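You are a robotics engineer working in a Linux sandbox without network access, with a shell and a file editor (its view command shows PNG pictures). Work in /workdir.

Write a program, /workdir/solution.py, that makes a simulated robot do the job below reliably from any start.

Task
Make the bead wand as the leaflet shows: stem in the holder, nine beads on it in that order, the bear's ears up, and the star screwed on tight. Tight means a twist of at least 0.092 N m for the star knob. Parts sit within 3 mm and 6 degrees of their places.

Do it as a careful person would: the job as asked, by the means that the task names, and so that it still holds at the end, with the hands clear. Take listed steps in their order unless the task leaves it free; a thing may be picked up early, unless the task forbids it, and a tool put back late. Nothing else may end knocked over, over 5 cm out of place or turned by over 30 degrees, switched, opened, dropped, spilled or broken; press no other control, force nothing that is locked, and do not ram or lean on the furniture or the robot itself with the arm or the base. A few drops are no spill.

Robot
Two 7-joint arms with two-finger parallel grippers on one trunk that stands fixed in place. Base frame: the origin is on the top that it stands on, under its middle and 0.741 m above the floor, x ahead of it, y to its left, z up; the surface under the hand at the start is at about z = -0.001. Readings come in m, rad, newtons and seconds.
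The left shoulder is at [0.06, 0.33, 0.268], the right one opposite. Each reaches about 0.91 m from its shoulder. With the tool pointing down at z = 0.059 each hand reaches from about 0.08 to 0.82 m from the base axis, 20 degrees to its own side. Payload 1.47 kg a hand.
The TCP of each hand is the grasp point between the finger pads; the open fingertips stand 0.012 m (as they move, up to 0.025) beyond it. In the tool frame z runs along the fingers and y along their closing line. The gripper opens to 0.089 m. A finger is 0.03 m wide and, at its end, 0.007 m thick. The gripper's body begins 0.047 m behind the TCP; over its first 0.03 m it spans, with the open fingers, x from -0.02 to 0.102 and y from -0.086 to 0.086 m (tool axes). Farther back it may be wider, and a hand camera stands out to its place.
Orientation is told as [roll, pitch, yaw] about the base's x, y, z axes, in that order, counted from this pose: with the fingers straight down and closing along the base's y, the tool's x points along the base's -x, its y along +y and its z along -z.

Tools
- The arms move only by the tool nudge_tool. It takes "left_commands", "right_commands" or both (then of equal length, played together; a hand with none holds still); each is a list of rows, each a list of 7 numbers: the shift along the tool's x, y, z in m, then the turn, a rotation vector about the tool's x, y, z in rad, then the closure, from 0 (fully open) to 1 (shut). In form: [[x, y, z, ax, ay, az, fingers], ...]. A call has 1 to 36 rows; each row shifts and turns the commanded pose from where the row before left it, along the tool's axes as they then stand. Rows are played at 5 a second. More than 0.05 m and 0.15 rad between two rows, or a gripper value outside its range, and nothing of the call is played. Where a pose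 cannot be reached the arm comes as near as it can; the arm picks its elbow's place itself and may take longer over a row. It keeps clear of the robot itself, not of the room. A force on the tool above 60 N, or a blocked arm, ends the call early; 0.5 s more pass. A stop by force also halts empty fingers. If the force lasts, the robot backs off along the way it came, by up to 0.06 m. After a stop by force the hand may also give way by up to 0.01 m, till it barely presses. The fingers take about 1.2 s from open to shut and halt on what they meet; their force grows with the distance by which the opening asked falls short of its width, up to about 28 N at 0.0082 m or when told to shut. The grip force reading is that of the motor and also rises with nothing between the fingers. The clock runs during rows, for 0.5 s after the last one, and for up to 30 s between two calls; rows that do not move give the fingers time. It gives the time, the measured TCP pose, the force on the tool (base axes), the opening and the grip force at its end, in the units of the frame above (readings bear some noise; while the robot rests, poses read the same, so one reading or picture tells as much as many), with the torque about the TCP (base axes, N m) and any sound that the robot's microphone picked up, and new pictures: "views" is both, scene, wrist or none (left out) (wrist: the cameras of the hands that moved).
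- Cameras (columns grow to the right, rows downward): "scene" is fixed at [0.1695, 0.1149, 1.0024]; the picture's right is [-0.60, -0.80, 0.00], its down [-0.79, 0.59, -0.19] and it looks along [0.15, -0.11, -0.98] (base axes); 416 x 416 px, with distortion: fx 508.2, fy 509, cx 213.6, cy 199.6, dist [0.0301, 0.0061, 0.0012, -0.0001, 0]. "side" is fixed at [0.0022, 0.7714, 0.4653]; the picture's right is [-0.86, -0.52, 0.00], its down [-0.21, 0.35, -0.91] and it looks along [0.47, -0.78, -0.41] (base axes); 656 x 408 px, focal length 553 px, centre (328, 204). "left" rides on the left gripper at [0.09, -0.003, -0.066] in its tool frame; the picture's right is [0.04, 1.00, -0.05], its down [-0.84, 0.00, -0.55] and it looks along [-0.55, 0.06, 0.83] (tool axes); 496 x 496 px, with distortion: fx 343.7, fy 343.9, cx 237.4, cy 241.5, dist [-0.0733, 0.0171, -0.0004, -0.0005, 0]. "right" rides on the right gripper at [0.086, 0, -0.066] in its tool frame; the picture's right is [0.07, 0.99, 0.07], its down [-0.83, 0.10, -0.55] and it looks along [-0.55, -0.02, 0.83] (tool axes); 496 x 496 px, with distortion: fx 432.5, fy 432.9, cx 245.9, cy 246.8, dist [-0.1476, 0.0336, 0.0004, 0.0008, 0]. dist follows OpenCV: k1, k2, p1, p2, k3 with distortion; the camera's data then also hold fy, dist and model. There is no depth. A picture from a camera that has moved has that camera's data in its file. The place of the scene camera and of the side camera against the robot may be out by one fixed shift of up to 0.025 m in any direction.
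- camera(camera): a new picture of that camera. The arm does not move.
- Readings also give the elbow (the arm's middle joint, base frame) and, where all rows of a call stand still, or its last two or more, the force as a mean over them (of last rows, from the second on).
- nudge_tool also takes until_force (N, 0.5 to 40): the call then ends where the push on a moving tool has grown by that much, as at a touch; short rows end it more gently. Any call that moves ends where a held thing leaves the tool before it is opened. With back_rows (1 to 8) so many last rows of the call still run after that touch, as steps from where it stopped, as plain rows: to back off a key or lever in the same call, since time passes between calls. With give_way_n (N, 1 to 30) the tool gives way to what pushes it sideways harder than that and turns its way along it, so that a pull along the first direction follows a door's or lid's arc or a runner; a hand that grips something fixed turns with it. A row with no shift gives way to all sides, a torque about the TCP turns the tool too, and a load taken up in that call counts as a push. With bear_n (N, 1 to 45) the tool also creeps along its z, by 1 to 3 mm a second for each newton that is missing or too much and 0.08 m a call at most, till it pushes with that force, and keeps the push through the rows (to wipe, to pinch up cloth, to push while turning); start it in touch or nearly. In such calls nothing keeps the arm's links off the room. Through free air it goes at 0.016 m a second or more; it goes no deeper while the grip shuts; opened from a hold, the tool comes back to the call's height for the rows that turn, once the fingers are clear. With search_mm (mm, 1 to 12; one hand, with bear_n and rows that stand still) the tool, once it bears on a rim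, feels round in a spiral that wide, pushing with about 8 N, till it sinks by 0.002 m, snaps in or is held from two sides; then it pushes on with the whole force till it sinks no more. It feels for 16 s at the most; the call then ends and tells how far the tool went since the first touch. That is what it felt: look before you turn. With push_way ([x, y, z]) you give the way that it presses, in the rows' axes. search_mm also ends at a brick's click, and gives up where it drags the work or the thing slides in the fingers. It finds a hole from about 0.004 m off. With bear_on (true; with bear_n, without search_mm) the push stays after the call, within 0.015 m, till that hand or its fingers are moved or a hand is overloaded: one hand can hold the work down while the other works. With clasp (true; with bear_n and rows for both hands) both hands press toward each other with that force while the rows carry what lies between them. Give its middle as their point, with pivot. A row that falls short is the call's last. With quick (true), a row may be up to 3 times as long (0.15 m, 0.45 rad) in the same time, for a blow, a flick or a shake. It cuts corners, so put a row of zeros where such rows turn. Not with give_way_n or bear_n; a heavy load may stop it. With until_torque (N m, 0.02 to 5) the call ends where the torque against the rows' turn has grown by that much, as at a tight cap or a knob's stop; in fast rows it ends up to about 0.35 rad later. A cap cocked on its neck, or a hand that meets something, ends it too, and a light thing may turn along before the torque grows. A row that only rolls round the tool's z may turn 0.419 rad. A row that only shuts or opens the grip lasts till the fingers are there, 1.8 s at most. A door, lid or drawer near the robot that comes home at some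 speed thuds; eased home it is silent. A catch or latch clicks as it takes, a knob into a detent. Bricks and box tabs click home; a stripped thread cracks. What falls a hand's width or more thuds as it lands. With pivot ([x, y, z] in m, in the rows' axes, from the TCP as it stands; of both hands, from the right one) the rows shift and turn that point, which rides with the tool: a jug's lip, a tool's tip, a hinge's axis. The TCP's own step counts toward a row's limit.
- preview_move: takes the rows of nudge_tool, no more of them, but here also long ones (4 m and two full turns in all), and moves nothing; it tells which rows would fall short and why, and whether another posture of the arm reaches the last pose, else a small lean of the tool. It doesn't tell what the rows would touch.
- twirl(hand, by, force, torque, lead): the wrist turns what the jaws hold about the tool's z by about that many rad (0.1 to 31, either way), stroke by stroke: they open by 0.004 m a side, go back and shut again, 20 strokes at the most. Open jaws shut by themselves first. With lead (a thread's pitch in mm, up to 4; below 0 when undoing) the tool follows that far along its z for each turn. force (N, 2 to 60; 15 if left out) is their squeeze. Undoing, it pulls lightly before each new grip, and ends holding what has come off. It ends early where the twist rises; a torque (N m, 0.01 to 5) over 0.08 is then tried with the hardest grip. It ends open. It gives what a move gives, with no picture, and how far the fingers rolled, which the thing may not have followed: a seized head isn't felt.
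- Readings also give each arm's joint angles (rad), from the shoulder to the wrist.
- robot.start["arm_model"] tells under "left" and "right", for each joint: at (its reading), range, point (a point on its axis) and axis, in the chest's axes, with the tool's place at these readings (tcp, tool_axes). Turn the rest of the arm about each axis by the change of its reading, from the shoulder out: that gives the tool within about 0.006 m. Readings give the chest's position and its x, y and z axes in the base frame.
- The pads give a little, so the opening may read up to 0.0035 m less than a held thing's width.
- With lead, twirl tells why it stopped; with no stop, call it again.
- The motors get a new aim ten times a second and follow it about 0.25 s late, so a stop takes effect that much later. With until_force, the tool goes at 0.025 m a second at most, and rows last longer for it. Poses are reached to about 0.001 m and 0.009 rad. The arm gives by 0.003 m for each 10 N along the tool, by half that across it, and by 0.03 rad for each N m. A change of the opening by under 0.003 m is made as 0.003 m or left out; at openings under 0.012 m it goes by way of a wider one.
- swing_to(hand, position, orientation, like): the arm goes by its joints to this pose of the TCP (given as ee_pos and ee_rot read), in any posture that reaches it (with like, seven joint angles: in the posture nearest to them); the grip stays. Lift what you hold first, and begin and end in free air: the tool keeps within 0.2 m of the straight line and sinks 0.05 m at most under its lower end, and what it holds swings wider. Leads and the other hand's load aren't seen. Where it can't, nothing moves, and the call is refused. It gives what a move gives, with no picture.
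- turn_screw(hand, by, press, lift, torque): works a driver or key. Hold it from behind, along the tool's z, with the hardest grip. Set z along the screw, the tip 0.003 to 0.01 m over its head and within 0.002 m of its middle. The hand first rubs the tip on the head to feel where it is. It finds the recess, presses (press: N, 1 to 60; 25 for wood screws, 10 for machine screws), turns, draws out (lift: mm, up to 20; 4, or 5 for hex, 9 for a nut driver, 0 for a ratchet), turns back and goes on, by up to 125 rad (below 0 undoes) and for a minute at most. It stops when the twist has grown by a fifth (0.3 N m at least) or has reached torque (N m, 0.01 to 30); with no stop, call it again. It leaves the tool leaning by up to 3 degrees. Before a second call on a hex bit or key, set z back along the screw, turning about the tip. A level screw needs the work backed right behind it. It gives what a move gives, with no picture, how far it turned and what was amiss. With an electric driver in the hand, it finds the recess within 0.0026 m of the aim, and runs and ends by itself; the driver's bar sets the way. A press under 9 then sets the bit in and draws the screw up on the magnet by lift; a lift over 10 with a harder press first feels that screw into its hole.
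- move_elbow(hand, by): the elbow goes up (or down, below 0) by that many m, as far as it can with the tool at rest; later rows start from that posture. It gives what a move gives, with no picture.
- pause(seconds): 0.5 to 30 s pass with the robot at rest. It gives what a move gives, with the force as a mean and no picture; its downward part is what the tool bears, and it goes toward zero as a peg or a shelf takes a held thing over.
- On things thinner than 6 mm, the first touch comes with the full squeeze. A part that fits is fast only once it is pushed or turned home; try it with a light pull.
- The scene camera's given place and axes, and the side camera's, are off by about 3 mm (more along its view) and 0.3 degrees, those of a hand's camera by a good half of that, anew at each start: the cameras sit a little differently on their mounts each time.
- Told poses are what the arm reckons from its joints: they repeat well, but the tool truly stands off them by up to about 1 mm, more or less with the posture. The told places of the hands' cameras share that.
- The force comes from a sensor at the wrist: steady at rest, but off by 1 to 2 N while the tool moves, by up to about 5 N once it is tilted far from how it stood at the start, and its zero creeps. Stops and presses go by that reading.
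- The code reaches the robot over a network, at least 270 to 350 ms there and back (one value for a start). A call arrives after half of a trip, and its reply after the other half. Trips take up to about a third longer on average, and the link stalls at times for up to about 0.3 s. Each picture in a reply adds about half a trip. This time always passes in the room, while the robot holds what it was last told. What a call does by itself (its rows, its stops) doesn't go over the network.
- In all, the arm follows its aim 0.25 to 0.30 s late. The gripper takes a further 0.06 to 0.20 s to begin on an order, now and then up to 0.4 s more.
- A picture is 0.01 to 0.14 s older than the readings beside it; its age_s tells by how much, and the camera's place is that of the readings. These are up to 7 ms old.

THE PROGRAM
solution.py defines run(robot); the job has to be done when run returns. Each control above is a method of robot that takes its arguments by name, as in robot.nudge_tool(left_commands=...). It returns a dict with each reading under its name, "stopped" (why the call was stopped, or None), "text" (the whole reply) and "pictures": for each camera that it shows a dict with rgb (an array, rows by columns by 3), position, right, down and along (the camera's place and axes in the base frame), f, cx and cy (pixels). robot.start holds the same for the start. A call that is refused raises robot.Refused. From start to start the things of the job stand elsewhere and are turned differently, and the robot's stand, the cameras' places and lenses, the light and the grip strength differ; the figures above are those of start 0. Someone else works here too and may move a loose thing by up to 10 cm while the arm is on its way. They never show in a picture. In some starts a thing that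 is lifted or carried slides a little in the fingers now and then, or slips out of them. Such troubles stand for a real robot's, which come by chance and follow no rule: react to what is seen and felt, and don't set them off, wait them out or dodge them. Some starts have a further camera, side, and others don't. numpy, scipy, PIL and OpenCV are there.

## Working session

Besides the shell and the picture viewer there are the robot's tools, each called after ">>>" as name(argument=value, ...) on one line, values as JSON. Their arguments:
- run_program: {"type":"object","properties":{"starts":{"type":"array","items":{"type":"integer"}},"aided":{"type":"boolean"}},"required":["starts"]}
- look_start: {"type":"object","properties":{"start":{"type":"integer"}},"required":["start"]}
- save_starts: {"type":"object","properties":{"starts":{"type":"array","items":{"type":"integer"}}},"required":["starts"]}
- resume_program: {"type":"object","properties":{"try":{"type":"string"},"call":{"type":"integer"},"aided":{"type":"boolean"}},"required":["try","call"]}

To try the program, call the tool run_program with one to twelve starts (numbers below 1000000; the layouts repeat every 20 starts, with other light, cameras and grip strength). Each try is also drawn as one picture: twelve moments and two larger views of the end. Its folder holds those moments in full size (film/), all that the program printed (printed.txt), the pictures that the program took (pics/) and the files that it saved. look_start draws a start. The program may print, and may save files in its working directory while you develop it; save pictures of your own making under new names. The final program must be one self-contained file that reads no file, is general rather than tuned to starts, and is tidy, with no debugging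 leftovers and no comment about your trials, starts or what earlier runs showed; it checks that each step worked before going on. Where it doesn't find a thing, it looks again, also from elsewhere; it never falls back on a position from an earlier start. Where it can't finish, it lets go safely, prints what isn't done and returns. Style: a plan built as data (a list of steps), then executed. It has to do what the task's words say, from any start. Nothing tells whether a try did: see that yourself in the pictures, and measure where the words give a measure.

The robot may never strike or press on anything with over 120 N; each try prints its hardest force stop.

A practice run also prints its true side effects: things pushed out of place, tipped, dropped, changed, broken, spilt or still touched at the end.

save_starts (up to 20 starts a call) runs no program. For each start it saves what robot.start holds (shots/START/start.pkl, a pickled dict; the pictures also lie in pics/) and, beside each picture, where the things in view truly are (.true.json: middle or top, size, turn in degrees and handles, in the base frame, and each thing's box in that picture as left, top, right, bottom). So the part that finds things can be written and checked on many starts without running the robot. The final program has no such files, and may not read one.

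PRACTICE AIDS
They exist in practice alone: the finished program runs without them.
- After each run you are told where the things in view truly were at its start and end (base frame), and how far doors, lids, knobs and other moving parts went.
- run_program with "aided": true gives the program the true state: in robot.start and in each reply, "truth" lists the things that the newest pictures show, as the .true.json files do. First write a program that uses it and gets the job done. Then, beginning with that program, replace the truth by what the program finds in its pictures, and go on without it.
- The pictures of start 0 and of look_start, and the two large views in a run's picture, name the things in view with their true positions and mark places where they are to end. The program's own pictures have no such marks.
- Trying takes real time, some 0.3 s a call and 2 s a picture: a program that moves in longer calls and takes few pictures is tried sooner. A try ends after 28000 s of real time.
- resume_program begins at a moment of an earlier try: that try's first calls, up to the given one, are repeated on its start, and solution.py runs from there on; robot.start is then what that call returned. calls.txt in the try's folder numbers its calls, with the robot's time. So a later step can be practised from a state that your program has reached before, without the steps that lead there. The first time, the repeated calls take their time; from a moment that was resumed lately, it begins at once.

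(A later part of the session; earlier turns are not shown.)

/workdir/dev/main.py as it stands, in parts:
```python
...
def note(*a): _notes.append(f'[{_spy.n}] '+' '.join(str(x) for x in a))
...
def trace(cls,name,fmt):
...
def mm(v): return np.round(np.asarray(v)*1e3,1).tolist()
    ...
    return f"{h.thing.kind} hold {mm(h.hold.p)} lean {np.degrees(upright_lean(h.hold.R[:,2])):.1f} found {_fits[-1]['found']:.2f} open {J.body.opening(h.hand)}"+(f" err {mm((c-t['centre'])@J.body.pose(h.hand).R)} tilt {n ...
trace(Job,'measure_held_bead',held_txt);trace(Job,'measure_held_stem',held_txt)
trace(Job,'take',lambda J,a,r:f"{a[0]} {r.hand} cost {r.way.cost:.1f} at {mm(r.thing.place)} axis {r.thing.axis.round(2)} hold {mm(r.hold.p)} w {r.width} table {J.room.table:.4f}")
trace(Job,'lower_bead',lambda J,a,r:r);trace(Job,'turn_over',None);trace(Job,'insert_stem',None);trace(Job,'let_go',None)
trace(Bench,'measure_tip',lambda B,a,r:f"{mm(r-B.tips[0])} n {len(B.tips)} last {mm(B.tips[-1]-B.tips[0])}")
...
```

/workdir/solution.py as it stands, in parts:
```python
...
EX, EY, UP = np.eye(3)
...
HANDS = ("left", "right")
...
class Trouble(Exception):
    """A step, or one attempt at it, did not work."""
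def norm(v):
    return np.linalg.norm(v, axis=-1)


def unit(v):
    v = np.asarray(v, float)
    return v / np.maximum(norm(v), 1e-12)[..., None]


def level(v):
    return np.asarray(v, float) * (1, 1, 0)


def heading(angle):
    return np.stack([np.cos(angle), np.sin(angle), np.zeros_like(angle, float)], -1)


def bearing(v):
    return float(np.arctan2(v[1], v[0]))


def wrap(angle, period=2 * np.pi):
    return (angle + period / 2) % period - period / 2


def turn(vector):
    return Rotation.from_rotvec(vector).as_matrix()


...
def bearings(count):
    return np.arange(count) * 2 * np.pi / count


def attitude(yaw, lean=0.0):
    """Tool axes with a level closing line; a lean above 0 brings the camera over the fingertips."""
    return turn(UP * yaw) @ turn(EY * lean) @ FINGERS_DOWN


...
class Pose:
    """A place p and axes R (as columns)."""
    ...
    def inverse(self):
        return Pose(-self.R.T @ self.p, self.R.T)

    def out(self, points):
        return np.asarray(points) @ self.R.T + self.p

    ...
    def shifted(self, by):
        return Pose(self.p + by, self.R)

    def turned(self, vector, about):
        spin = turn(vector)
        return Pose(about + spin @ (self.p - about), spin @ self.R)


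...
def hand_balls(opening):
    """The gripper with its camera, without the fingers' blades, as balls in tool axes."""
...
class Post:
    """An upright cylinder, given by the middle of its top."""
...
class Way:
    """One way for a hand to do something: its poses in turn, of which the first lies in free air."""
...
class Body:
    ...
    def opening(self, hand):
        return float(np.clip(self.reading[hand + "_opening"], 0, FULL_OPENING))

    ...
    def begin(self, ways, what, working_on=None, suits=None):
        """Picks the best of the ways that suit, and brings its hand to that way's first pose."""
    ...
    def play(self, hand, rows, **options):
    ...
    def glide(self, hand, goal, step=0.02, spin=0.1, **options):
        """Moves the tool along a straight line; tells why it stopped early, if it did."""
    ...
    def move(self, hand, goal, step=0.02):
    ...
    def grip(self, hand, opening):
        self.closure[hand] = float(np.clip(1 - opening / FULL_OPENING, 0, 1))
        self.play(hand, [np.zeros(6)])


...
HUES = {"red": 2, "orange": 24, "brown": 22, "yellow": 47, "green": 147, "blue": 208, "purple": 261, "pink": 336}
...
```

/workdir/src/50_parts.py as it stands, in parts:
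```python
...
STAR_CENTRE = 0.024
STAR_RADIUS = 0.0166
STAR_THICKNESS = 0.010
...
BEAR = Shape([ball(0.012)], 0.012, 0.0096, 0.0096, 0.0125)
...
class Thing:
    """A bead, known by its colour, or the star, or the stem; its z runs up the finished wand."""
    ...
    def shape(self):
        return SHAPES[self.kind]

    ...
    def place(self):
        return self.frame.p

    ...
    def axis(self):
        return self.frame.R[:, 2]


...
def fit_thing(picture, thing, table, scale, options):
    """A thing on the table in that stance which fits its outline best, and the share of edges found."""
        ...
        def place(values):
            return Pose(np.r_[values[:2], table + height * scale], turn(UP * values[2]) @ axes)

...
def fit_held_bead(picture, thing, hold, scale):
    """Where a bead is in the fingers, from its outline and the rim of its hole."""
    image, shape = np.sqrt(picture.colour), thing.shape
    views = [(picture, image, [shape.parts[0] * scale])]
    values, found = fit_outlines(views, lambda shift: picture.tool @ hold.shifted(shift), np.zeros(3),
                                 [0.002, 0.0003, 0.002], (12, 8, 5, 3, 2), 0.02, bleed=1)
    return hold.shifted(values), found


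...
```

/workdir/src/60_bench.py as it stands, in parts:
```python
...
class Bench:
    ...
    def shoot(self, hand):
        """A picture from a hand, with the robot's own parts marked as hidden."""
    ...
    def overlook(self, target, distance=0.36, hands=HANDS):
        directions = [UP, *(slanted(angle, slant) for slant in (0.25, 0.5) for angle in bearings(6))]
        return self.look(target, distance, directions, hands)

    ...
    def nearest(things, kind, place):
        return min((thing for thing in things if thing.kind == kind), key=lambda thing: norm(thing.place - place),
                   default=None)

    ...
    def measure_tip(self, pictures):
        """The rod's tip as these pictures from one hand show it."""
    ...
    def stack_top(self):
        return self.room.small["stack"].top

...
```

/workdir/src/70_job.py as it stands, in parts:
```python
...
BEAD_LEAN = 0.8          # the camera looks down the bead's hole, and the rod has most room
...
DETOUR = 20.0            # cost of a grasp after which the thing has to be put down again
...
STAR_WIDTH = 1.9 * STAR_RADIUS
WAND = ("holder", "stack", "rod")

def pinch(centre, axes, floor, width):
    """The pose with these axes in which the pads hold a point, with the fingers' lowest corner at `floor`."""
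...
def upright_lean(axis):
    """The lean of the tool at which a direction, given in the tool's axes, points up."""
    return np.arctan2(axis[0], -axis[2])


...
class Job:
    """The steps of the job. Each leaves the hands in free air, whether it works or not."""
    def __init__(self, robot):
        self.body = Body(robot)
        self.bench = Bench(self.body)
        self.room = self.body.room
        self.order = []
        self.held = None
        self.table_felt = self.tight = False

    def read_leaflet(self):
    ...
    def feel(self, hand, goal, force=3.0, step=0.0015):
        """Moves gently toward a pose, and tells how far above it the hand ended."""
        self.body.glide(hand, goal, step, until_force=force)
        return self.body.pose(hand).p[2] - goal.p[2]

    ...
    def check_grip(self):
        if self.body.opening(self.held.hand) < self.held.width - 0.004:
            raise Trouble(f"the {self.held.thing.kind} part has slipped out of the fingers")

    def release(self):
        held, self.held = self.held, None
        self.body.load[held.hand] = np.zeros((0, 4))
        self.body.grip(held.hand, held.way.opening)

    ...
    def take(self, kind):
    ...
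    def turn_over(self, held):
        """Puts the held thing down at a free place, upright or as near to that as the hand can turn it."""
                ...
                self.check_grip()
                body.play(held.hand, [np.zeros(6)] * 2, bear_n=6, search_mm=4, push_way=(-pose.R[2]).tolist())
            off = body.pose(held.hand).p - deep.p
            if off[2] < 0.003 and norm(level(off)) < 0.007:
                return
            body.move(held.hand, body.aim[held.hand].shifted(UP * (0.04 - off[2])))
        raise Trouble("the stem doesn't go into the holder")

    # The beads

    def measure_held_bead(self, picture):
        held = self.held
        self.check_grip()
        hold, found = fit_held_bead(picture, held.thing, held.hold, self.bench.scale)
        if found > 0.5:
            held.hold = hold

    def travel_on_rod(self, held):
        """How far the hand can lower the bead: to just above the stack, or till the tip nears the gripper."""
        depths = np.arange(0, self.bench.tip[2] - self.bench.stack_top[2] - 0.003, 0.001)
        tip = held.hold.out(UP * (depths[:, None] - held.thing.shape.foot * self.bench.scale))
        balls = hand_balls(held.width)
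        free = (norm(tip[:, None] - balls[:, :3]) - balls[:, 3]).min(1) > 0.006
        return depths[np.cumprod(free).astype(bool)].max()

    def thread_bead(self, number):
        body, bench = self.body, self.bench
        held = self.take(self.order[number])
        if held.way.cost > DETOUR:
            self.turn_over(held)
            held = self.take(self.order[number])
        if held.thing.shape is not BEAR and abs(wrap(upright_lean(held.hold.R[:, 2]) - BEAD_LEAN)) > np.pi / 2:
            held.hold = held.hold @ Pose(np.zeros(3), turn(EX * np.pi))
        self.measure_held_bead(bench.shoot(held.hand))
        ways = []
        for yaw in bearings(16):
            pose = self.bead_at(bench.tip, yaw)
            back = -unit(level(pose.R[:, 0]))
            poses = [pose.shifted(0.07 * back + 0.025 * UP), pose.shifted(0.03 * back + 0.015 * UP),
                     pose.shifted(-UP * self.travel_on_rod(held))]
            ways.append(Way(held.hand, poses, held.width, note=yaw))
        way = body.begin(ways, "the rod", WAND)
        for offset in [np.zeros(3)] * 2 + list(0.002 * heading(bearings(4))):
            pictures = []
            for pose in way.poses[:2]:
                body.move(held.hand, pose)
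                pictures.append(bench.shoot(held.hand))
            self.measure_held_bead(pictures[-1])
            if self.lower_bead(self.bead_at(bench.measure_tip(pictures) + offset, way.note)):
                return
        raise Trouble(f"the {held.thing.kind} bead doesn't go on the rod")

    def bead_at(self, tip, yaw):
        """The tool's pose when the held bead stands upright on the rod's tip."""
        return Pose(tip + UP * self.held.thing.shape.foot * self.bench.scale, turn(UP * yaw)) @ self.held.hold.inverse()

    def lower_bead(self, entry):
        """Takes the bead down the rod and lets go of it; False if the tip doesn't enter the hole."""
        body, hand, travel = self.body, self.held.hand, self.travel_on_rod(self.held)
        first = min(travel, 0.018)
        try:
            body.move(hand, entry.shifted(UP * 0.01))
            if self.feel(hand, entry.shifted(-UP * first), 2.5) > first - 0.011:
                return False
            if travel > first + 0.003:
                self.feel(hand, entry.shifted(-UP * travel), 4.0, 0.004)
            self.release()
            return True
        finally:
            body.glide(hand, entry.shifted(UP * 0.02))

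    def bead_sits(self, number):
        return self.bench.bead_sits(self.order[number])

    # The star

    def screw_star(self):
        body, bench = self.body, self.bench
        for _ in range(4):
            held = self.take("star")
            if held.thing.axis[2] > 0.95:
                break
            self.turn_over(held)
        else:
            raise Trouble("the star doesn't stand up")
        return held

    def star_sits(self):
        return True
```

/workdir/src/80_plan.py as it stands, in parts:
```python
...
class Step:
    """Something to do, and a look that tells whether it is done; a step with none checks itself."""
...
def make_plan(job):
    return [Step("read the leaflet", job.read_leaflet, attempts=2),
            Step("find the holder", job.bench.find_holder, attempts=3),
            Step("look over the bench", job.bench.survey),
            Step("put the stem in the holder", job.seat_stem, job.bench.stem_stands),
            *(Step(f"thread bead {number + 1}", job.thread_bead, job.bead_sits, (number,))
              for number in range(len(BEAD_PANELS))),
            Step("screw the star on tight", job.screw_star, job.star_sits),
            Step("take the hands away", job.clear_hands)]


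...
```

```bash
cd /workdir && sed -n '/STEP thread bead 9/,$p' runs/013_start3/notes.txt | cut -c1-290 | sed 's/np.float64//g'; grep -i "moved\|went\|thread\|turn" runs/013_start3/printed.txt | head; ls runs/013_start3
```

```text
[283] STEP thread bead 9 True 552.4
[285] examine ('star', [349.1, -317.8, -0.9])
[294] take star right cost 21.3 at [349.3, -317.0, -0.9] axis [-1.    0.08 -0.05] hold [5.4, 0.0, 20.5] w 0.0369 table -0.0074
[297]    (turn_over) nudge_tool stopped in row 24 (right hand): the force on the tool changed by as much as was asked
[303] examine ('star', [343.6, -340.5, -0.9])
[313] take star left cost 1.6 at [343.9, -341.1, -0.9] axis [-0.49  0.87 -0.05] hold [-8.2, 0.0, 24.1] w 0.0365 table -0.0074
[317]    (turn_over) nudge_tool stopped in row 24 (left hand): the force on the tool changed by as much as was asked
[323] examine ('star', [344.5, -341.0, 20.2])
[332] take star right cost 1.8 at [342.2, -340.2, 20.2] axis [0. 0. 1.] hold [0.2, -0.0, 17.6] w 0.0116 table -0.0074
[334] [ 0.2434 -0.2673  0.5917  2.0439  0.1525  1.3239 -0.3972] [ 0.0001 -0.0001  0.0452]
[337]    (screw) nudge_tool stopped in row 16 (right hand): the force on the tool changed by as much as was asked
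[338] on tip [ 0.3139 -0.0009  0.2716] open 0.0116 F [0.3, 0.1, 0.1] [0.01, 0.07, 0.0] [('wand s', [0.314, -0.002, 0.116], -88.0, 0), ('star k', [0.314, -0.002, 0.25], -112.0, 0)]
[338] [ 0.0004  0.0003 -0.0043]
[343] [(0.0, 3.3), (0.01, 1.9), (0.01, 2.3), (0.0, 2.9)] [ 0.313  -0.0019  0.2712] open 0.0116 F [-0.1, -0.3, 2.9] [-0.08, 0.17, 0.0] [('wand s', [0.314, -0.001, 0.116], -94.0, 0), ('star k', [0.314, 0.0, 0.249], 67.0, 0)]
[351] [(0.01, 3.3), (0.01, 2.9), (0.01, 3.8), (0.01, 4.2)] [ 0.3139 -0.0011  0.2692] open 0.0116 F [0.0, -0.1, 4.2] [-0.05, 0.13, 0.01] [('wand s', [0.314, -0.001, 0.116], -95.0, 0), ('star k', [0.314, -0.001, 0.249], -113.0, 0)]
[359] [(0.0, 3.7), (0.01, 3.2), (0.01, 3.6), (0.01, 2.0)] [ 0.3132 -0.0009  0.2673] open 0.0116 F [0.4, 0.1, 2.0] [0.04, 0.0, 0.01] [('wand s', [0.313, -0.001, 0.116], -95.0, 0), ('star k', [0.313, -0.001, 0.249], 67.0, 0)]
[367] [(0.01, 2.6), (0.01, 2.8), (0.01, 2.7), (0.0, 2.8)] [ 0.314  -0.001   0.2651] open 0.0116 F [0.3, -0.2, 2.8] [0.01, 0.12, 0.0] [('wand s', [0.314, -0.001, 0.116], -94.0, 0), ('star k', [0.314, -0.001, 0.248], -113.0, 0)]
[375] [(0.01, 3.0), (0.01, 2.9), (0.0, 2.7), (0.01, 2.9)] [ 0.3137 -0.0003  0.2626] open 0.0116 F [-0.3, -0.6, 2.9] [-0.06, 0.11, 0.01] [('wand s', [0.314, -0.001, 0.116], -95.0, 0), ('star k', [0.314, -0.001, 0.248], 67.0, 0)]
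[383] [(0.01, 4.3), (0.0, 2.7), (0.01, 3.2), (0.01, 3.2)] [ 0.3141 -0.0007  0.2595] open 0.0148 F [0.3, -0.4, 3.2] [0.02, 0.02, 0.01] [('wand s', [0.314, -0.001, 0.116], -94.0, 0), ('star k', [0.315, 0.0, 0.248], -113.0, 0)]
[391] [(0.01, 2.3), (0.01, 2.9), (0.01, 2.8), (0.01, 2.9)] [ 0.3138 -0.0005  0.2571] open 0.0148 F [0.3, -0.3, 2.9] [-0.02, 0.09, 0.01] [('wand s', [0.314, -0.001, 0.116], -94.0, 0), ('star k', [0.314, -0.001, 0.247], 68.0, 0)]
[399] [(0.01, 3.1), (0.01, 2.0), (0.01, 2.8), (0.0, 1.4)] [ 0.3139 -0.001   0.2547] open 0.0148 F [1.4, 0.3, 1.4] [-0.02, 0.08, 0.0] [('wand s', [0.314, -0.001, 0.116], -94.0, 0), ('star k', [0.314, -0.001, 0.247], -112.0, 0)]
[407] [(0.01, 3.9), (0.0, 1.4), (0.0, 2.7), (0.01, 3.9)] [ 0.3145 -0.0009  0.2527] open 0.0148 F [-0.3, -0.4, 3.9] [0.05, 0.11, 0.01] [('wand s', [0.314, -0.001, 0.116], -94.0, 0), ('star k', [0.314, -0.001, 0.247], 68.0, 0)]
[415] [(0.0, 2.2), (0.0, 2.6), (0.0, 3.0), (0.0, 1.8)] [ 0.3134 -0.0013  0.2503] open 0.0148 F [0.6, 0.0, 1.8] [0.06, 0.04, 0.0] [('wand s', [0.314, -0.001, 0.116], -95.0, 0), ('star k', [0.314, -0.001, 0.246], -112.0, 0)]
[423] [(0.01, 3.1), (0.0, 3.1), (0.0, 3.2), (0.01, 2.6)] [ 0.3142 -0.0007  0.2483] open 0.0148 F [0.7, -0.3, 2.6] [0.08, 0.18, 0.01] [('wand s', [0.314, -0.001, 0.116], -94.0, 0), ('star k', [0.314, -0.001, 0.246], 68.0, 0)]
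[431] [(0.0, 3.4), (0.01, 4.2), (0.0, 4.2), (0.01, 2.5)] [ 0.314  -0.0006  0.2459] open 0.0148 F [0.1, -0.3, 2.5] [-0.05, 0.1, 0.01] [('wand s', [0.314, -0.001, 0.116], -95.0, 0), ('star k', [0.314, -0.001, 0.245], -113.0, 0)]
[439] [(0.02, 2.7), (0.02, 2.8), (0.02, 4.6), (0.02, 3.3)] [ 0.3138 -0.0013  0.2452] open 0.0148 F [0.1, -0.2, 3.3] [-0.03, 0.12, 0.02] [('wand s', [0.314, -0.001, 0.116], -95.0, 0), ('star k', [0.314, -0.001, 0.245], 69.0, 0)]
[447] [(0.03, 2.6), (0.03, 2.6), (0.03, 2.5), (0.03, 3.3)] [ 0.3139 -0.0013  0.2454] open 0.0148 F [-0.2, -0.3, 3.3] [-0.01, 0.07, 0.03] [('wand s', [0.314, -0.001, 0.116], -95.0, 0), ('star k', [0.314, -0.001, 0.245], -108.0, 0)]
[455] [(0.02, 2.7), (0.02, 2.3), (0.03, 2.4), (0.04, 3.0)] [ 0.3137 -0.0012  0.2454] open 0.0148 F [-0.2, -0.6, 3.0] [0.06, 0.11, 0.04] [('wand s', [0.314, -0.001, 0.116], -96.0, 0), ('star k', [0.314, -0.001, 0.244], 74.0, 0)]
[463] [(0.03, 3.2), (0.06, 2.9), (0.06, 2.4), (0.08, 2.9)] [ 0.3135 -0.0011  0.2452] open 0.0148 F [0.2, 0.0, 2.9] [-0.02, 0.14, 0.08] [('wand s', [0.314, -0.001, 0.116], -97.0, 0), ('star k', [0.314, -0.001, 0.244], -106.0, 0)]
[467]    (screw) nudge_tool stopped in row 4 (right hand): the torque grew by the amount asked; the commanded pose is now the measured one
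[468] [(0.0, 0.6)] [ 0.3135 -0.0009  0.245 ] open 0.0148 F [0.7, 0.0, 0.6] [0.04, 0.11, 0.0] [('wand s', [0.314, -0.001, 0.116], -95.0, 0), ('star k', [0.314, -0.001, 0.244], -148.0, 0)]
[470] more -2.772 [ 0.3135 -0.0008  0.245 ] open 0.0148 F [0.3, -0.5, 0.0] [0.06, 0.07, 0.05] [('wand s', [0.314, -0.001, 0.116], -96.0, 0), ('star k', [0.314, -0.001, 0.244], -152.0, 0)]
[472] more -2.855 [ 0.3134 -0.0008  0.245 ] open 0.0148 F [0.8, -0.9, -0.4] [0.07, 0.11, 0.07] [('wand s', [0.314, -0.001, 0.116], -96.0, 0), ('star k', [0.314, -0.001, 0.244], -157.0, 0)]
[474] more -2.937 [ 0.3134 -0.0009  0.245 ] open 0.0148 F [0.6, -0.5, -0.4] [0.01, 0.09, 0.07] [('wand s', [0.314, -0.001, 0.116], -97.0, 0), ('star k', [0.314, -0.001, 0.244], -161.0, 0)]
[476] more -3.014 [ 0.3135 -0.001   0.2449] open 0.0148 F [0.6, -0.6, -0.4] [0.06, 0.11, 0.07] [('wand s', [0.314, -0.001, 0.116], -96.0, 0), ('star k', [0.314, -0.001, 0.244], -166.0, 0)]
[478] more -3.093 [ 0.3134 -0.001   0.2449] open 0.0148 F [0.8, -0.4, -0.2] [0.03, 0.13, 0.07] [('wand s', [0.314, -0.001, 0.116], -97.0, 0), ('star k', [0.314, -0.001, 0.244], -170.0, 0)]
[480] more 3.110 [ 0.3134 -0.001   0.2449] open 0.0148 F [1.1, -0.6, -0.4] [0.04, 0.13, 0.06] [('wand s', [0.314, -0.001, 0.116], -96.0, 0), ('star k', [0.314, -0.001, 0.244], -175.0, 0)]
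[482] more 3.030 [ 0.3137 -0.0011  0.2451] open 0.0148 F [0.8, -0.4, -0.4] [0.05, 0.12, 0.05] [('wand s', [0.314, -0.001, 0.116], -96.0, 0), ('star k', [0.314, -0.001, 0.244], -180.0, 0)]
[484] more 2.944 [ 0.3137 -0.0011  0.2451] open 0.0148 F [0.6, 0.1, -0.6] [0.05, 0.11, 0.06] [('wand s', [0.314, -0.001, 0.116], -96.0, 0), ('star k', [0.314, -0.001, 0.244], 176.0, 0)]
[486] more 2.875 [ 0.3137 -0.0011  0.2451] open 0.0148 F [1.0, 0.1, -0.8] [0.04, 0.14, 0.18] [('wand s', [0.314, -0.001, 0.116], -100.0, 0), ('star k', [0.314, -0.001, 0.244], 172.0, 0)]
[488] more 2.794 [ 0.3136 -0.0011  0.2451] open 0.0148 F [1.4, -0.2, -1.1] [0.04, 0.12, 0.28] [('wand s', [0.314, -0.001, 0.116], -103.0, 0), ('star k', [0.314, -0.001, 0.244], 168.0, 0)]
[490] more 2.716 [ 0.3136 -0.001   0.2452] open 0.0152 F [1.5, 0.7, -1.7] [0.04, 0.17, 0.34] [('wand s', [0.314, -0.001, 0.116], -107.0, 0), ('star k', [0.314, -0.001, 0.244], 164.0, 0)]
[492] more 2.641 [ 0.3136 -0.001   0.2452] open 0.0156 F [-1.4, -2.5, 1.1] [0.06, 0.11, 0.38] [('wand s', [0.314, -0.001, 0.116], -112.0, 0), ('star k', [0.314, -0.001, 0.244], 160.0, 0)]
[494] more 2.553 [ 0.3136 -0.001   0.2453] open 0.0152 F [-1.8, -2.9, 1.1] [0.05, 0.15, 0.22] [('wand s', [0.314, -0.001, 0.116], -117.0, 0), ('star k', [0.314, -0.001, 0.244], 154.0, 0)]
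[496] more 2.462 [ 0.3136 -0.001   0.2454] open 0.0148 F [-0.5, -1.4, 1.2] [-0.01, 0.11, -0.05] [('wand s', [0.314, -0.001, 0.116], -125.0, 0), ('star k', [0.314, -0.001, 0.244], 148.0, 0)]
[498] more 2.386 [ 0.3138 -0.001   0.2453] open 0.0148 F [0.1, -0.7, -0.4] [0.08, 0.13, -0.07] [('wand s', [0.314, -0.001, 0.116], -139.0, 0), ('star k', [0.314, -0.001, 0.244], 144.0, 0)]
[500] more 2.309 [ 0.3137 -0.0006  0.2452] open 0.0148 F [0.5, -0.1, 0.5] [-0.14, 0.26, 0.0] [('wand s', [0.314, -0.001, 0.116], -143.0, 0), ('star k', [0.314, -0.001, 0.244], 139.0, 0)]
[502] STEP screw the star on tight True 907.9
[503] STEP take the hands away True 910.2
   !! refused swing_to it found no way there; nothing moved
calls.txt
film
film.png
log.pkl
notes.txt
pics
printed.txt
solution.py
```

```bash
cd /workdir && python - <<'E'
p='src/70_job.py';s=open(p).read()
a=s.index('    # The beads\n')
s=s[:a]+'''    # The beads

    def measure_held(self, picture):
        held = self.held
        self.check_grip()
        hold, found = fit_held_bead(picture, held.thing, held.hold, self.bench.scale)
        if found > 0.5:
            held.hold = hold

    def on_tip(self, tip, yaw):
        """The tool's pose when the held thing stands upright on the rod's tip."""
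        frame = Pose(tip + UP * self.held.thing.shape.foot * self.bench.scale, turn(UP * yaw))
        return frame @ self.held.hold.inverse()

    def bring_to_rod(self, depth, later_poses):
        """Puts the held thing's hole over the rod, at least this deep, and gives the pose where it entered."""
        body, bench, held = self.body, self.bench, self.held
        self.measure_held(bench.shoot(held.hand))
        ways = []
        for yaw in bearings(16):
            pose = self.on_tip(bench.tip, yaw)
            back = -unit(level(pose.R[:, 0]))
            poses = [pose.shifted(0.07 * back + 0.025 * UP), pose.shifted(0.03 * back + 0.015 * UP)]
            ways.append(Way(held.hand, poses + later_poses(pose), held.width, note=yaw))
        way = body.begin(ways, "the rod", WAND)
        for offset in [np.zeros(3)] * 2 + list(0.002 * heading(bearings(4))):
            pictures = []
            for pose in way.poses[:2]:
                body.move(held.hand, pose)
                pictures.append(bench.shoot(held.hand))
            self.measure_held(pictures[-1])
            entry = self.on_tip(bench.measure_tip(pictures) + offset, way.note)
            body.move(held.hand, entry.shifted(UP * 0.01))
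            if self.feel(held.hand, entry.shifted(-UP * (depth + 0.006)), 2.5) < 0.006:
                return entry
            body.move(held.hand, entry.shifted(UP * 0.02))
        raise Trouble(f"the {held.thing.kind} part doesn't go on the rod")

    def travel_on_rod(self):
        """How far the hand can lower the bead: to just above the stack, or till the tip nears the gripper."""
        held = self.held
        depths = np.arange(0, self.bench.tip[2] - self.bench.stack_top[2] - 0.003, 0.001)
        tip = held.hold.out(UP * (depths[:, None] - held.thing.shape.foot * self.bench.scale))
        balls = hand_balls(held.width)
        free = (norm(tip[:, None] - balls[:, :3]) - balls[:, 3]).min(1) > 0.006
        return depths[np.cumprod(free).astype(bool)].max(initial=0.0)

    def thread_bead(self, number):
        held = self.take(self.order[number])
        if held.way.cost > DETOUR:
            self.turn_over(held)
            held = self.take(self.order[number])
        if held.thing.shape is not BEAR and abs(wrap(upright_lean(held.hold.R[:, 2]) - BEAD_LEAN)) > np.pi / 2:
            held.hold = held.hold @ Pose(np.zeros(3), turn(EX * np.pi))
        entry = self.bring_to_rod(0.007, lambda pose: [pose.shifted(-UP * self.travel_on_rod())])
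        try:
            self.feel(held.hand, entry.shifted(-UP * self.travel_on_rod()), 4.0, 0.004)
            self.release()
        finally:
            self.body.glide(held.hand, entry.shifted(UP * 0.02))

    def bead_sits(self, number):
        return self.bench.bead_sits(self.order[number])

    # The star

    def stand_star_up(self):
        """The star is turned by its flat faces, which the fingers can only reach while it stands."""
        for _ in range(3):
            self.turn_over(self.take("star"))
            if self.bench.nearest(self.bench.things, "star", self.bench.tip).axis[2] > 0.95:
                return

    def stroke(self, pose):
        """The poses of a half turn of the star."""
        return [pose.turned(-UP * angle, self.bench.tip) for angle in np.linspace(0, np.pi, 5)]

    def turn_star(self, hand, angle, spin, **options):
        """Turns the tool about its own axis, clockwise from above, and tells why it stopped early, if it did."""
        for _ in range(2):
            goal = self.body.aim[hand] @ Pose(np.zeros(3), turn(UP * angle / 2))
            if self.body.glide(hand, goal, spin=spin, **options):
                break
        return self.body.reading["stopped"]

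    def start_star(self):
        body = self.body
        for _ in range(4):
            held = self.take("star")
            if held.thing.axis[2] > 0.95:
                break
            self.turn_over(held)
        else:
            raise Trouble("the star doesn't stand up")
        self.bring_to_rod(0.002, self.stroke)
        self.strokes = 1
        try:
            self.turn_star(held.hand, np.pi, 0.15, bear_n=3, until_torque=0.06)
        finally:
            self.release()
            body.glide(held.hand, body.aim[held.hand].shifted(UP * 0.05))

    def tighten_star(self):
        body, scale = self.body, self.bench.scale
        star = self.bench.star_on_rod()
        if star is None:
            raise Trouble("the star isn't on the rod")
        wide, ways = 2 * STAR_RADIUS * scale + 0.012, []
        for hand, yaw in itertools.product(HANDS, bearing(star.frame.R[:, 0]) + bearings(2)):
            grasp = pinch(star.place, attitude(yaw), star.place[2] - 0.008, STAR_THICKNESS)
            ways.append(Way(hand, [grasp.shifted(UP * 0.055), *self.stroke(grasp)], wide))
        way = body.begin(ways, "the star", WAND)
        hand, grasp = way.hand, way.poses[1]
        try:
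            for _ in range(30):
                body.move(hand, grasp)
                slack = self.twist(hand)
                body.grip(hand, 0)
                if abs(body.opening(hand) - STAR_THICKNESS * scale) > 0.003:
                    raise Trouble("the fingers didn't close on the star's faces")
                self.strokes += 1
                if self.turn_star(hand, np.pi, 0.2 if self.strokes < 12 else 0.05, bear_n=2, until_torque=0.05):
                    if self.pull_tight(hand, slack):
                        return
                    raise Trouble("the star stopped turning before it was tight")
                body.grip(hand, wide)
                self.turn_star(hand, -np.pi, 0.4)
                body.aim[hand] = body.pose(hand)
                grasp = grasp.shifted(-UP * PITCH * scale / 2)
            raise Trouble("the star doesn't get tight")
        finally:
            body.grip(hand, wide)
            body.glide(hand, body.aim[hand].shifted(UP * 0.06))

    def twist(self, hand):
        return self.body.reading[hand + "_wrist_torque"][2]

    def pull_tight(self, hand, slack):
        """Turns the star on in small steps till the twist is enough, then eases the stem back in its socket."""
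        for _ in range(20):
            self.body.play(hand, [np.r_[0, 0, 0, UP * 0.02]])
            if self.twist(hand) - slack >= AIMED_TWIST:
                print(f"The star is tightened with {self.twist(hand) - slack:.2f} N m.")
                self.turn_star(hand, -SOCKET_PLAY, 0.05)
                return True
        return False


'''
s=s.replace('WAND = (','''PITCH = 0.0007
AIMED_TWIST = 0.16       # N m, well over the 0.092 that counts as tight
SOCKET_PLAY = 0.2        # how far the hand winds up and the stem turns in its socket under that twist
WAND = (''').replace('        self.table_felt = self.tight = False\n','        self.table_felt = False\n        self.strokes = 0\n')
a=s.index('    def stand_star_up');b=s.index('    def stroke')
s=s[:a]+s[b:]
open(p,'w').write(s)

p='src/50_parts.py';s=open(p).read()
s=s.replace("views = [(picture, image, [shape.parts[0] * scale])]","views = [(picture, image, [part * scale for part in shape.parts])]")
open(p,'w').write(s)

p='src/60_bench.py';s=open(p).read()
s=s.rstrip('\n')+'''

    def star_on_rod(self):
        """The star as it sits on the rod, or None if it isn't there."""
        middle = self.tip + UP * (STAR_CENTRE - 0.005) * self.scale
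        self.room.small["star"] = Post(middle + UP * STAR_RADIUS * self.scale, STAR_RADIUS * self.scale)
        picture = self.overlook(middle, 0.19)
        stances = [(turn(UP * angle), 0.0) for angle in bearings(12)[:6]]
        star, found = fit_thing(picture, Thing("star", Pose(middle, np.eye(3)), HUES["yellow"]), middle[2], self.scale,
                                stances)
        if found < 0.5 or norm(star.place - middle) > 0.005:
            del self.room.small["star"]
            return None
        return star


'''
open(p,'w').write(s)
p='src/70_job.py';s=open(p).read()
s=s.replace('WAND = ("holder", "stack", "rod")','WAND = ("holder", "stack", "rod", "star")')
open(p,'w').write(s)
p='src/80_plan.py';s=open(p).read()
s=s.replace('''Step("screw the star on tight", job.screw_star, job.star_sits),''','''Step("start the star on its thread", job.start_star, lambda: job.bench.star_on_rod() is not None),
            Step("screw the star tight", job.tighten_star),''')
open(p,'w').write(s)
p='dev/main.py';s=open(p).read()
s=s.replace("'measure_held_bead'","'measure_held'").replace("trace(Job,'lower_bead',lambda J,a,r:r);","trace(Job,'bring_to_rod',lambda J,a,r:mm(J.body.pose(J.held.hand).p-r.p));trace(Job,'pull_tight',lambda J,a,r:(r,'strokes',J.strokes,[e['last'][a[0]+'_wrist_torque'][2] for e in _spy.log[-14:]]));trace(Bench,'star_on_rod',lambda B,a,r:r and (mm(r.place-B.tip),round(np.degrees(bearing(r.frame.R[:,0]))),[(t['centre'],t['yaw'],t['tilt']) for t in _spy.truth if 'star' in t['name'] or 'stem' in t['name']]));")
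open(p,'w').write(s)
E
cat > dev/ex9.py <<'E'
def show(b,h,names,tag):
    note(tag,b.pose(h).p,'open',b.opening(h),'F',b.reading[h+'_ft_force'],b.reading[h+'_wrist_torque'],[(t['name'][:6],t['centre'][2],t['yaw'],t['tilt']) for t in _spy.truth if any(n in t['name'] for n in names)])
_pt=Job.pull_tight
def pt(J,h,slack):
    J.bench.shoot(h);show(J.body,h,['star','stem'],'at stop')
    r=_pt(J,h,slack)
    for i in range(16):
        J.bench.shoot(h);show(J.body,h,['star','stem'],'back');J.body.play(h,[[0,0,0,0,0,-.025]])
    return r
Job.pull_tight=pt
E
cat src/*.py dev/hooks.py dev/main.py dev/ex9.py > solution.py
```

```text
(no output)
```

>>> run_program(starts=[0,4], aided=true)

```text
start 0: the program ran to its end; ended at 983 s after 590 calls; force stops 0; side effects: none; picture: runs/014_start0/film.png
truly, at the start (base frame, m): wand stem middle [0.48, 0.205, 0.016], turned -5.0 degrees; white ring bead middle [0.322, 0.332, 0.004], turned 7.0 degrees; purple round bead middle [0.332, 0.049, 0.006], turned -154.0 degrees; yellow cube bead middle [0.195, -0.117, 0.006], turned 55.0 degrees; pink round bead middle [0.349, 0.225, 0.006], turned 83.0 degrees; bear head bead middle [0.247, -0.003, 0.009], turned -62.0 degrees; green round bead middle [0.383, 0.135, 0.006], turned 154.0 degrees; blue cube bead middle [0.353, -0.028, 0.006], turned -56.0 degrees; pink round bead middle [0.48, -0.261, 0.006], turned 77.0 degrees; white ring bead middle [0.328, 0.15, 0.004], turned -42.0 degrees; star knob middle [0.43, -0.037, 0.005], turned 38.0 degrees; wand leaflet middle [0.629, 0.007, 0.134], turned -99.0 degrees; red cube bead middle [0.402, 0.246, 0.006], turned -98.0 degrees; orange round bead middle [0.258, -0.142, 0.006], turned -139.0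 degrees; yellow lidded tub middle [0.595, -0.457, 0.031], turned -106.0 degrees
truly, at the end (base frame, m): wand stem middle [0.369, 0.049, 0.11], turned -92.0 degrees; white ring bead middle [0.369, 0.049, 0.201], turned -43.0 degrees; purple round bead middle [0.369, 0.049, 0.092], turned -127.0 degrees; pink round bead middle [0.369, 0.049, 0.122], turned 82.0 degrees; bear head bead middle [0.369, 0.048, 0.14], turned -16.0 degrees; green round bead middle [0.369, 0.049, 0.158], turned 158.0 degrees; blue cube bead middle [0.369, 0.049, 0.173], turned -63.0 degrees; pink round bead middle [0.369, 0.049, 0.188], turned 107.0 degrees; white ring bead middle [0.369, 0.049, 0.08], turned -43.0 degrees; star knob middle [0.369, 0.049, 0.227], turned 124.0 degrees; red cube bead middle [0.402, 0.246, 0.006], turned -98.0 degrees; orange round bead middle [0.258, -0.142, 0.006], turned -139.0 degrees
screw the star tight: the star stopped turning before it was tight
screw the star tight: the star stopped turning before it was tight
The star is tightened with 0.17 N m.
The bead wand is finished.

start 4: the program ran to its end; ended at 1082 s after 624 calls; force stops 0; side effects: none; picture: runs/014_start4/film.png
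truly, at the start (base frame, m): wand stem middle [0.376, 0.181, 0.012], turned 14.0 degrees; white ring bead middle [0.213, 0.032, -0.002], turned -131.0 degrees; purple round bead middle [0.324, -0.094, 0.001], turned 95.0 degrees; yellow cube bead middle [0.27, 0.229, 0.001], turned 22.0 degrees; pink round bead middle [0.39, 0.022, 0.001], turned 66.0 degrees; bear head bead middle [0.173, -0.07, 0.004], turned -92.0 degrees; green round bead middle [0.266, -0.017, 0.001], turned -162.0 degrees; blue cube bead middle [0.409, -0.205, 0.001], turned -120.0 degrees; pink round bead middle [0.308, 0.217, 0.001], turned 24.0 degrees; white ring bead middle [0.368, -0.085, -0.002], turned -12.0 degrees; star knob middle [0.414, -0.276, 0.0], turned -75.0 degrees; wand leaflet middle [0.59, 0.058, 0.125], turned -78.0 degrees; orange round bead middle [0.312, -0.216, 0.001], turned -128.0 degrees; red cube bead middle [0.275, 0.181, 0.001], turned -34.0 degrees; white lidded tub middle [0.551, 0.465, 0.024], turned -93.0 degrees; pink lidded tub middle [0.535, 0.548, 0.024], turned -80.0 degrees
truly, at the end (base frame, m): wand stem middle [0.329, -0.001, 0.119], turned -71.0 degrees; white ring bead middle [0.329, 0.0, 0.222], turned -174.0 degrees; purple round bead middle [0.33, 0.0, 0.099], turned 96.0 degrees; yellow cube bead middle [0.329, -0.001, 0.116], turned -37.0 degrees; pink round bead middle [0.329, -0.001, 0.133], turned 94.0 degrees; bear head bead middle [0.33, 0.0, 0.153], turned -79.0 degrees; green round bead middle [0.33, -0.001, 0.173], turned 157.0 degrees; blue cube bead middle [0.329, -0.001, 0.191], turned -110.0 degrees; pink round bead middle [0.329, 0.0, 0.208], turned -42.0 degrees; white ring bead middle [0.329, 0.0, 0.084], turned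 -2.0 degrees; star knob middle [0.329, -0.001, 0.252], turned -151.0 degrees; orange round bead middle [0.312, -0.216, 0.001], turned -128.0 degrees; red cube bead middle [0.275, 0.181, 0.001], turned -34.0 degrees
   !! refused swing_to it found no way there; nothing moved
screw the star tight: the star stopped turning before it was tight
screw the star tight: the star stopped turning before it was tight
The star is tightened with 0.16 N m.
The bead wand is finished.
```

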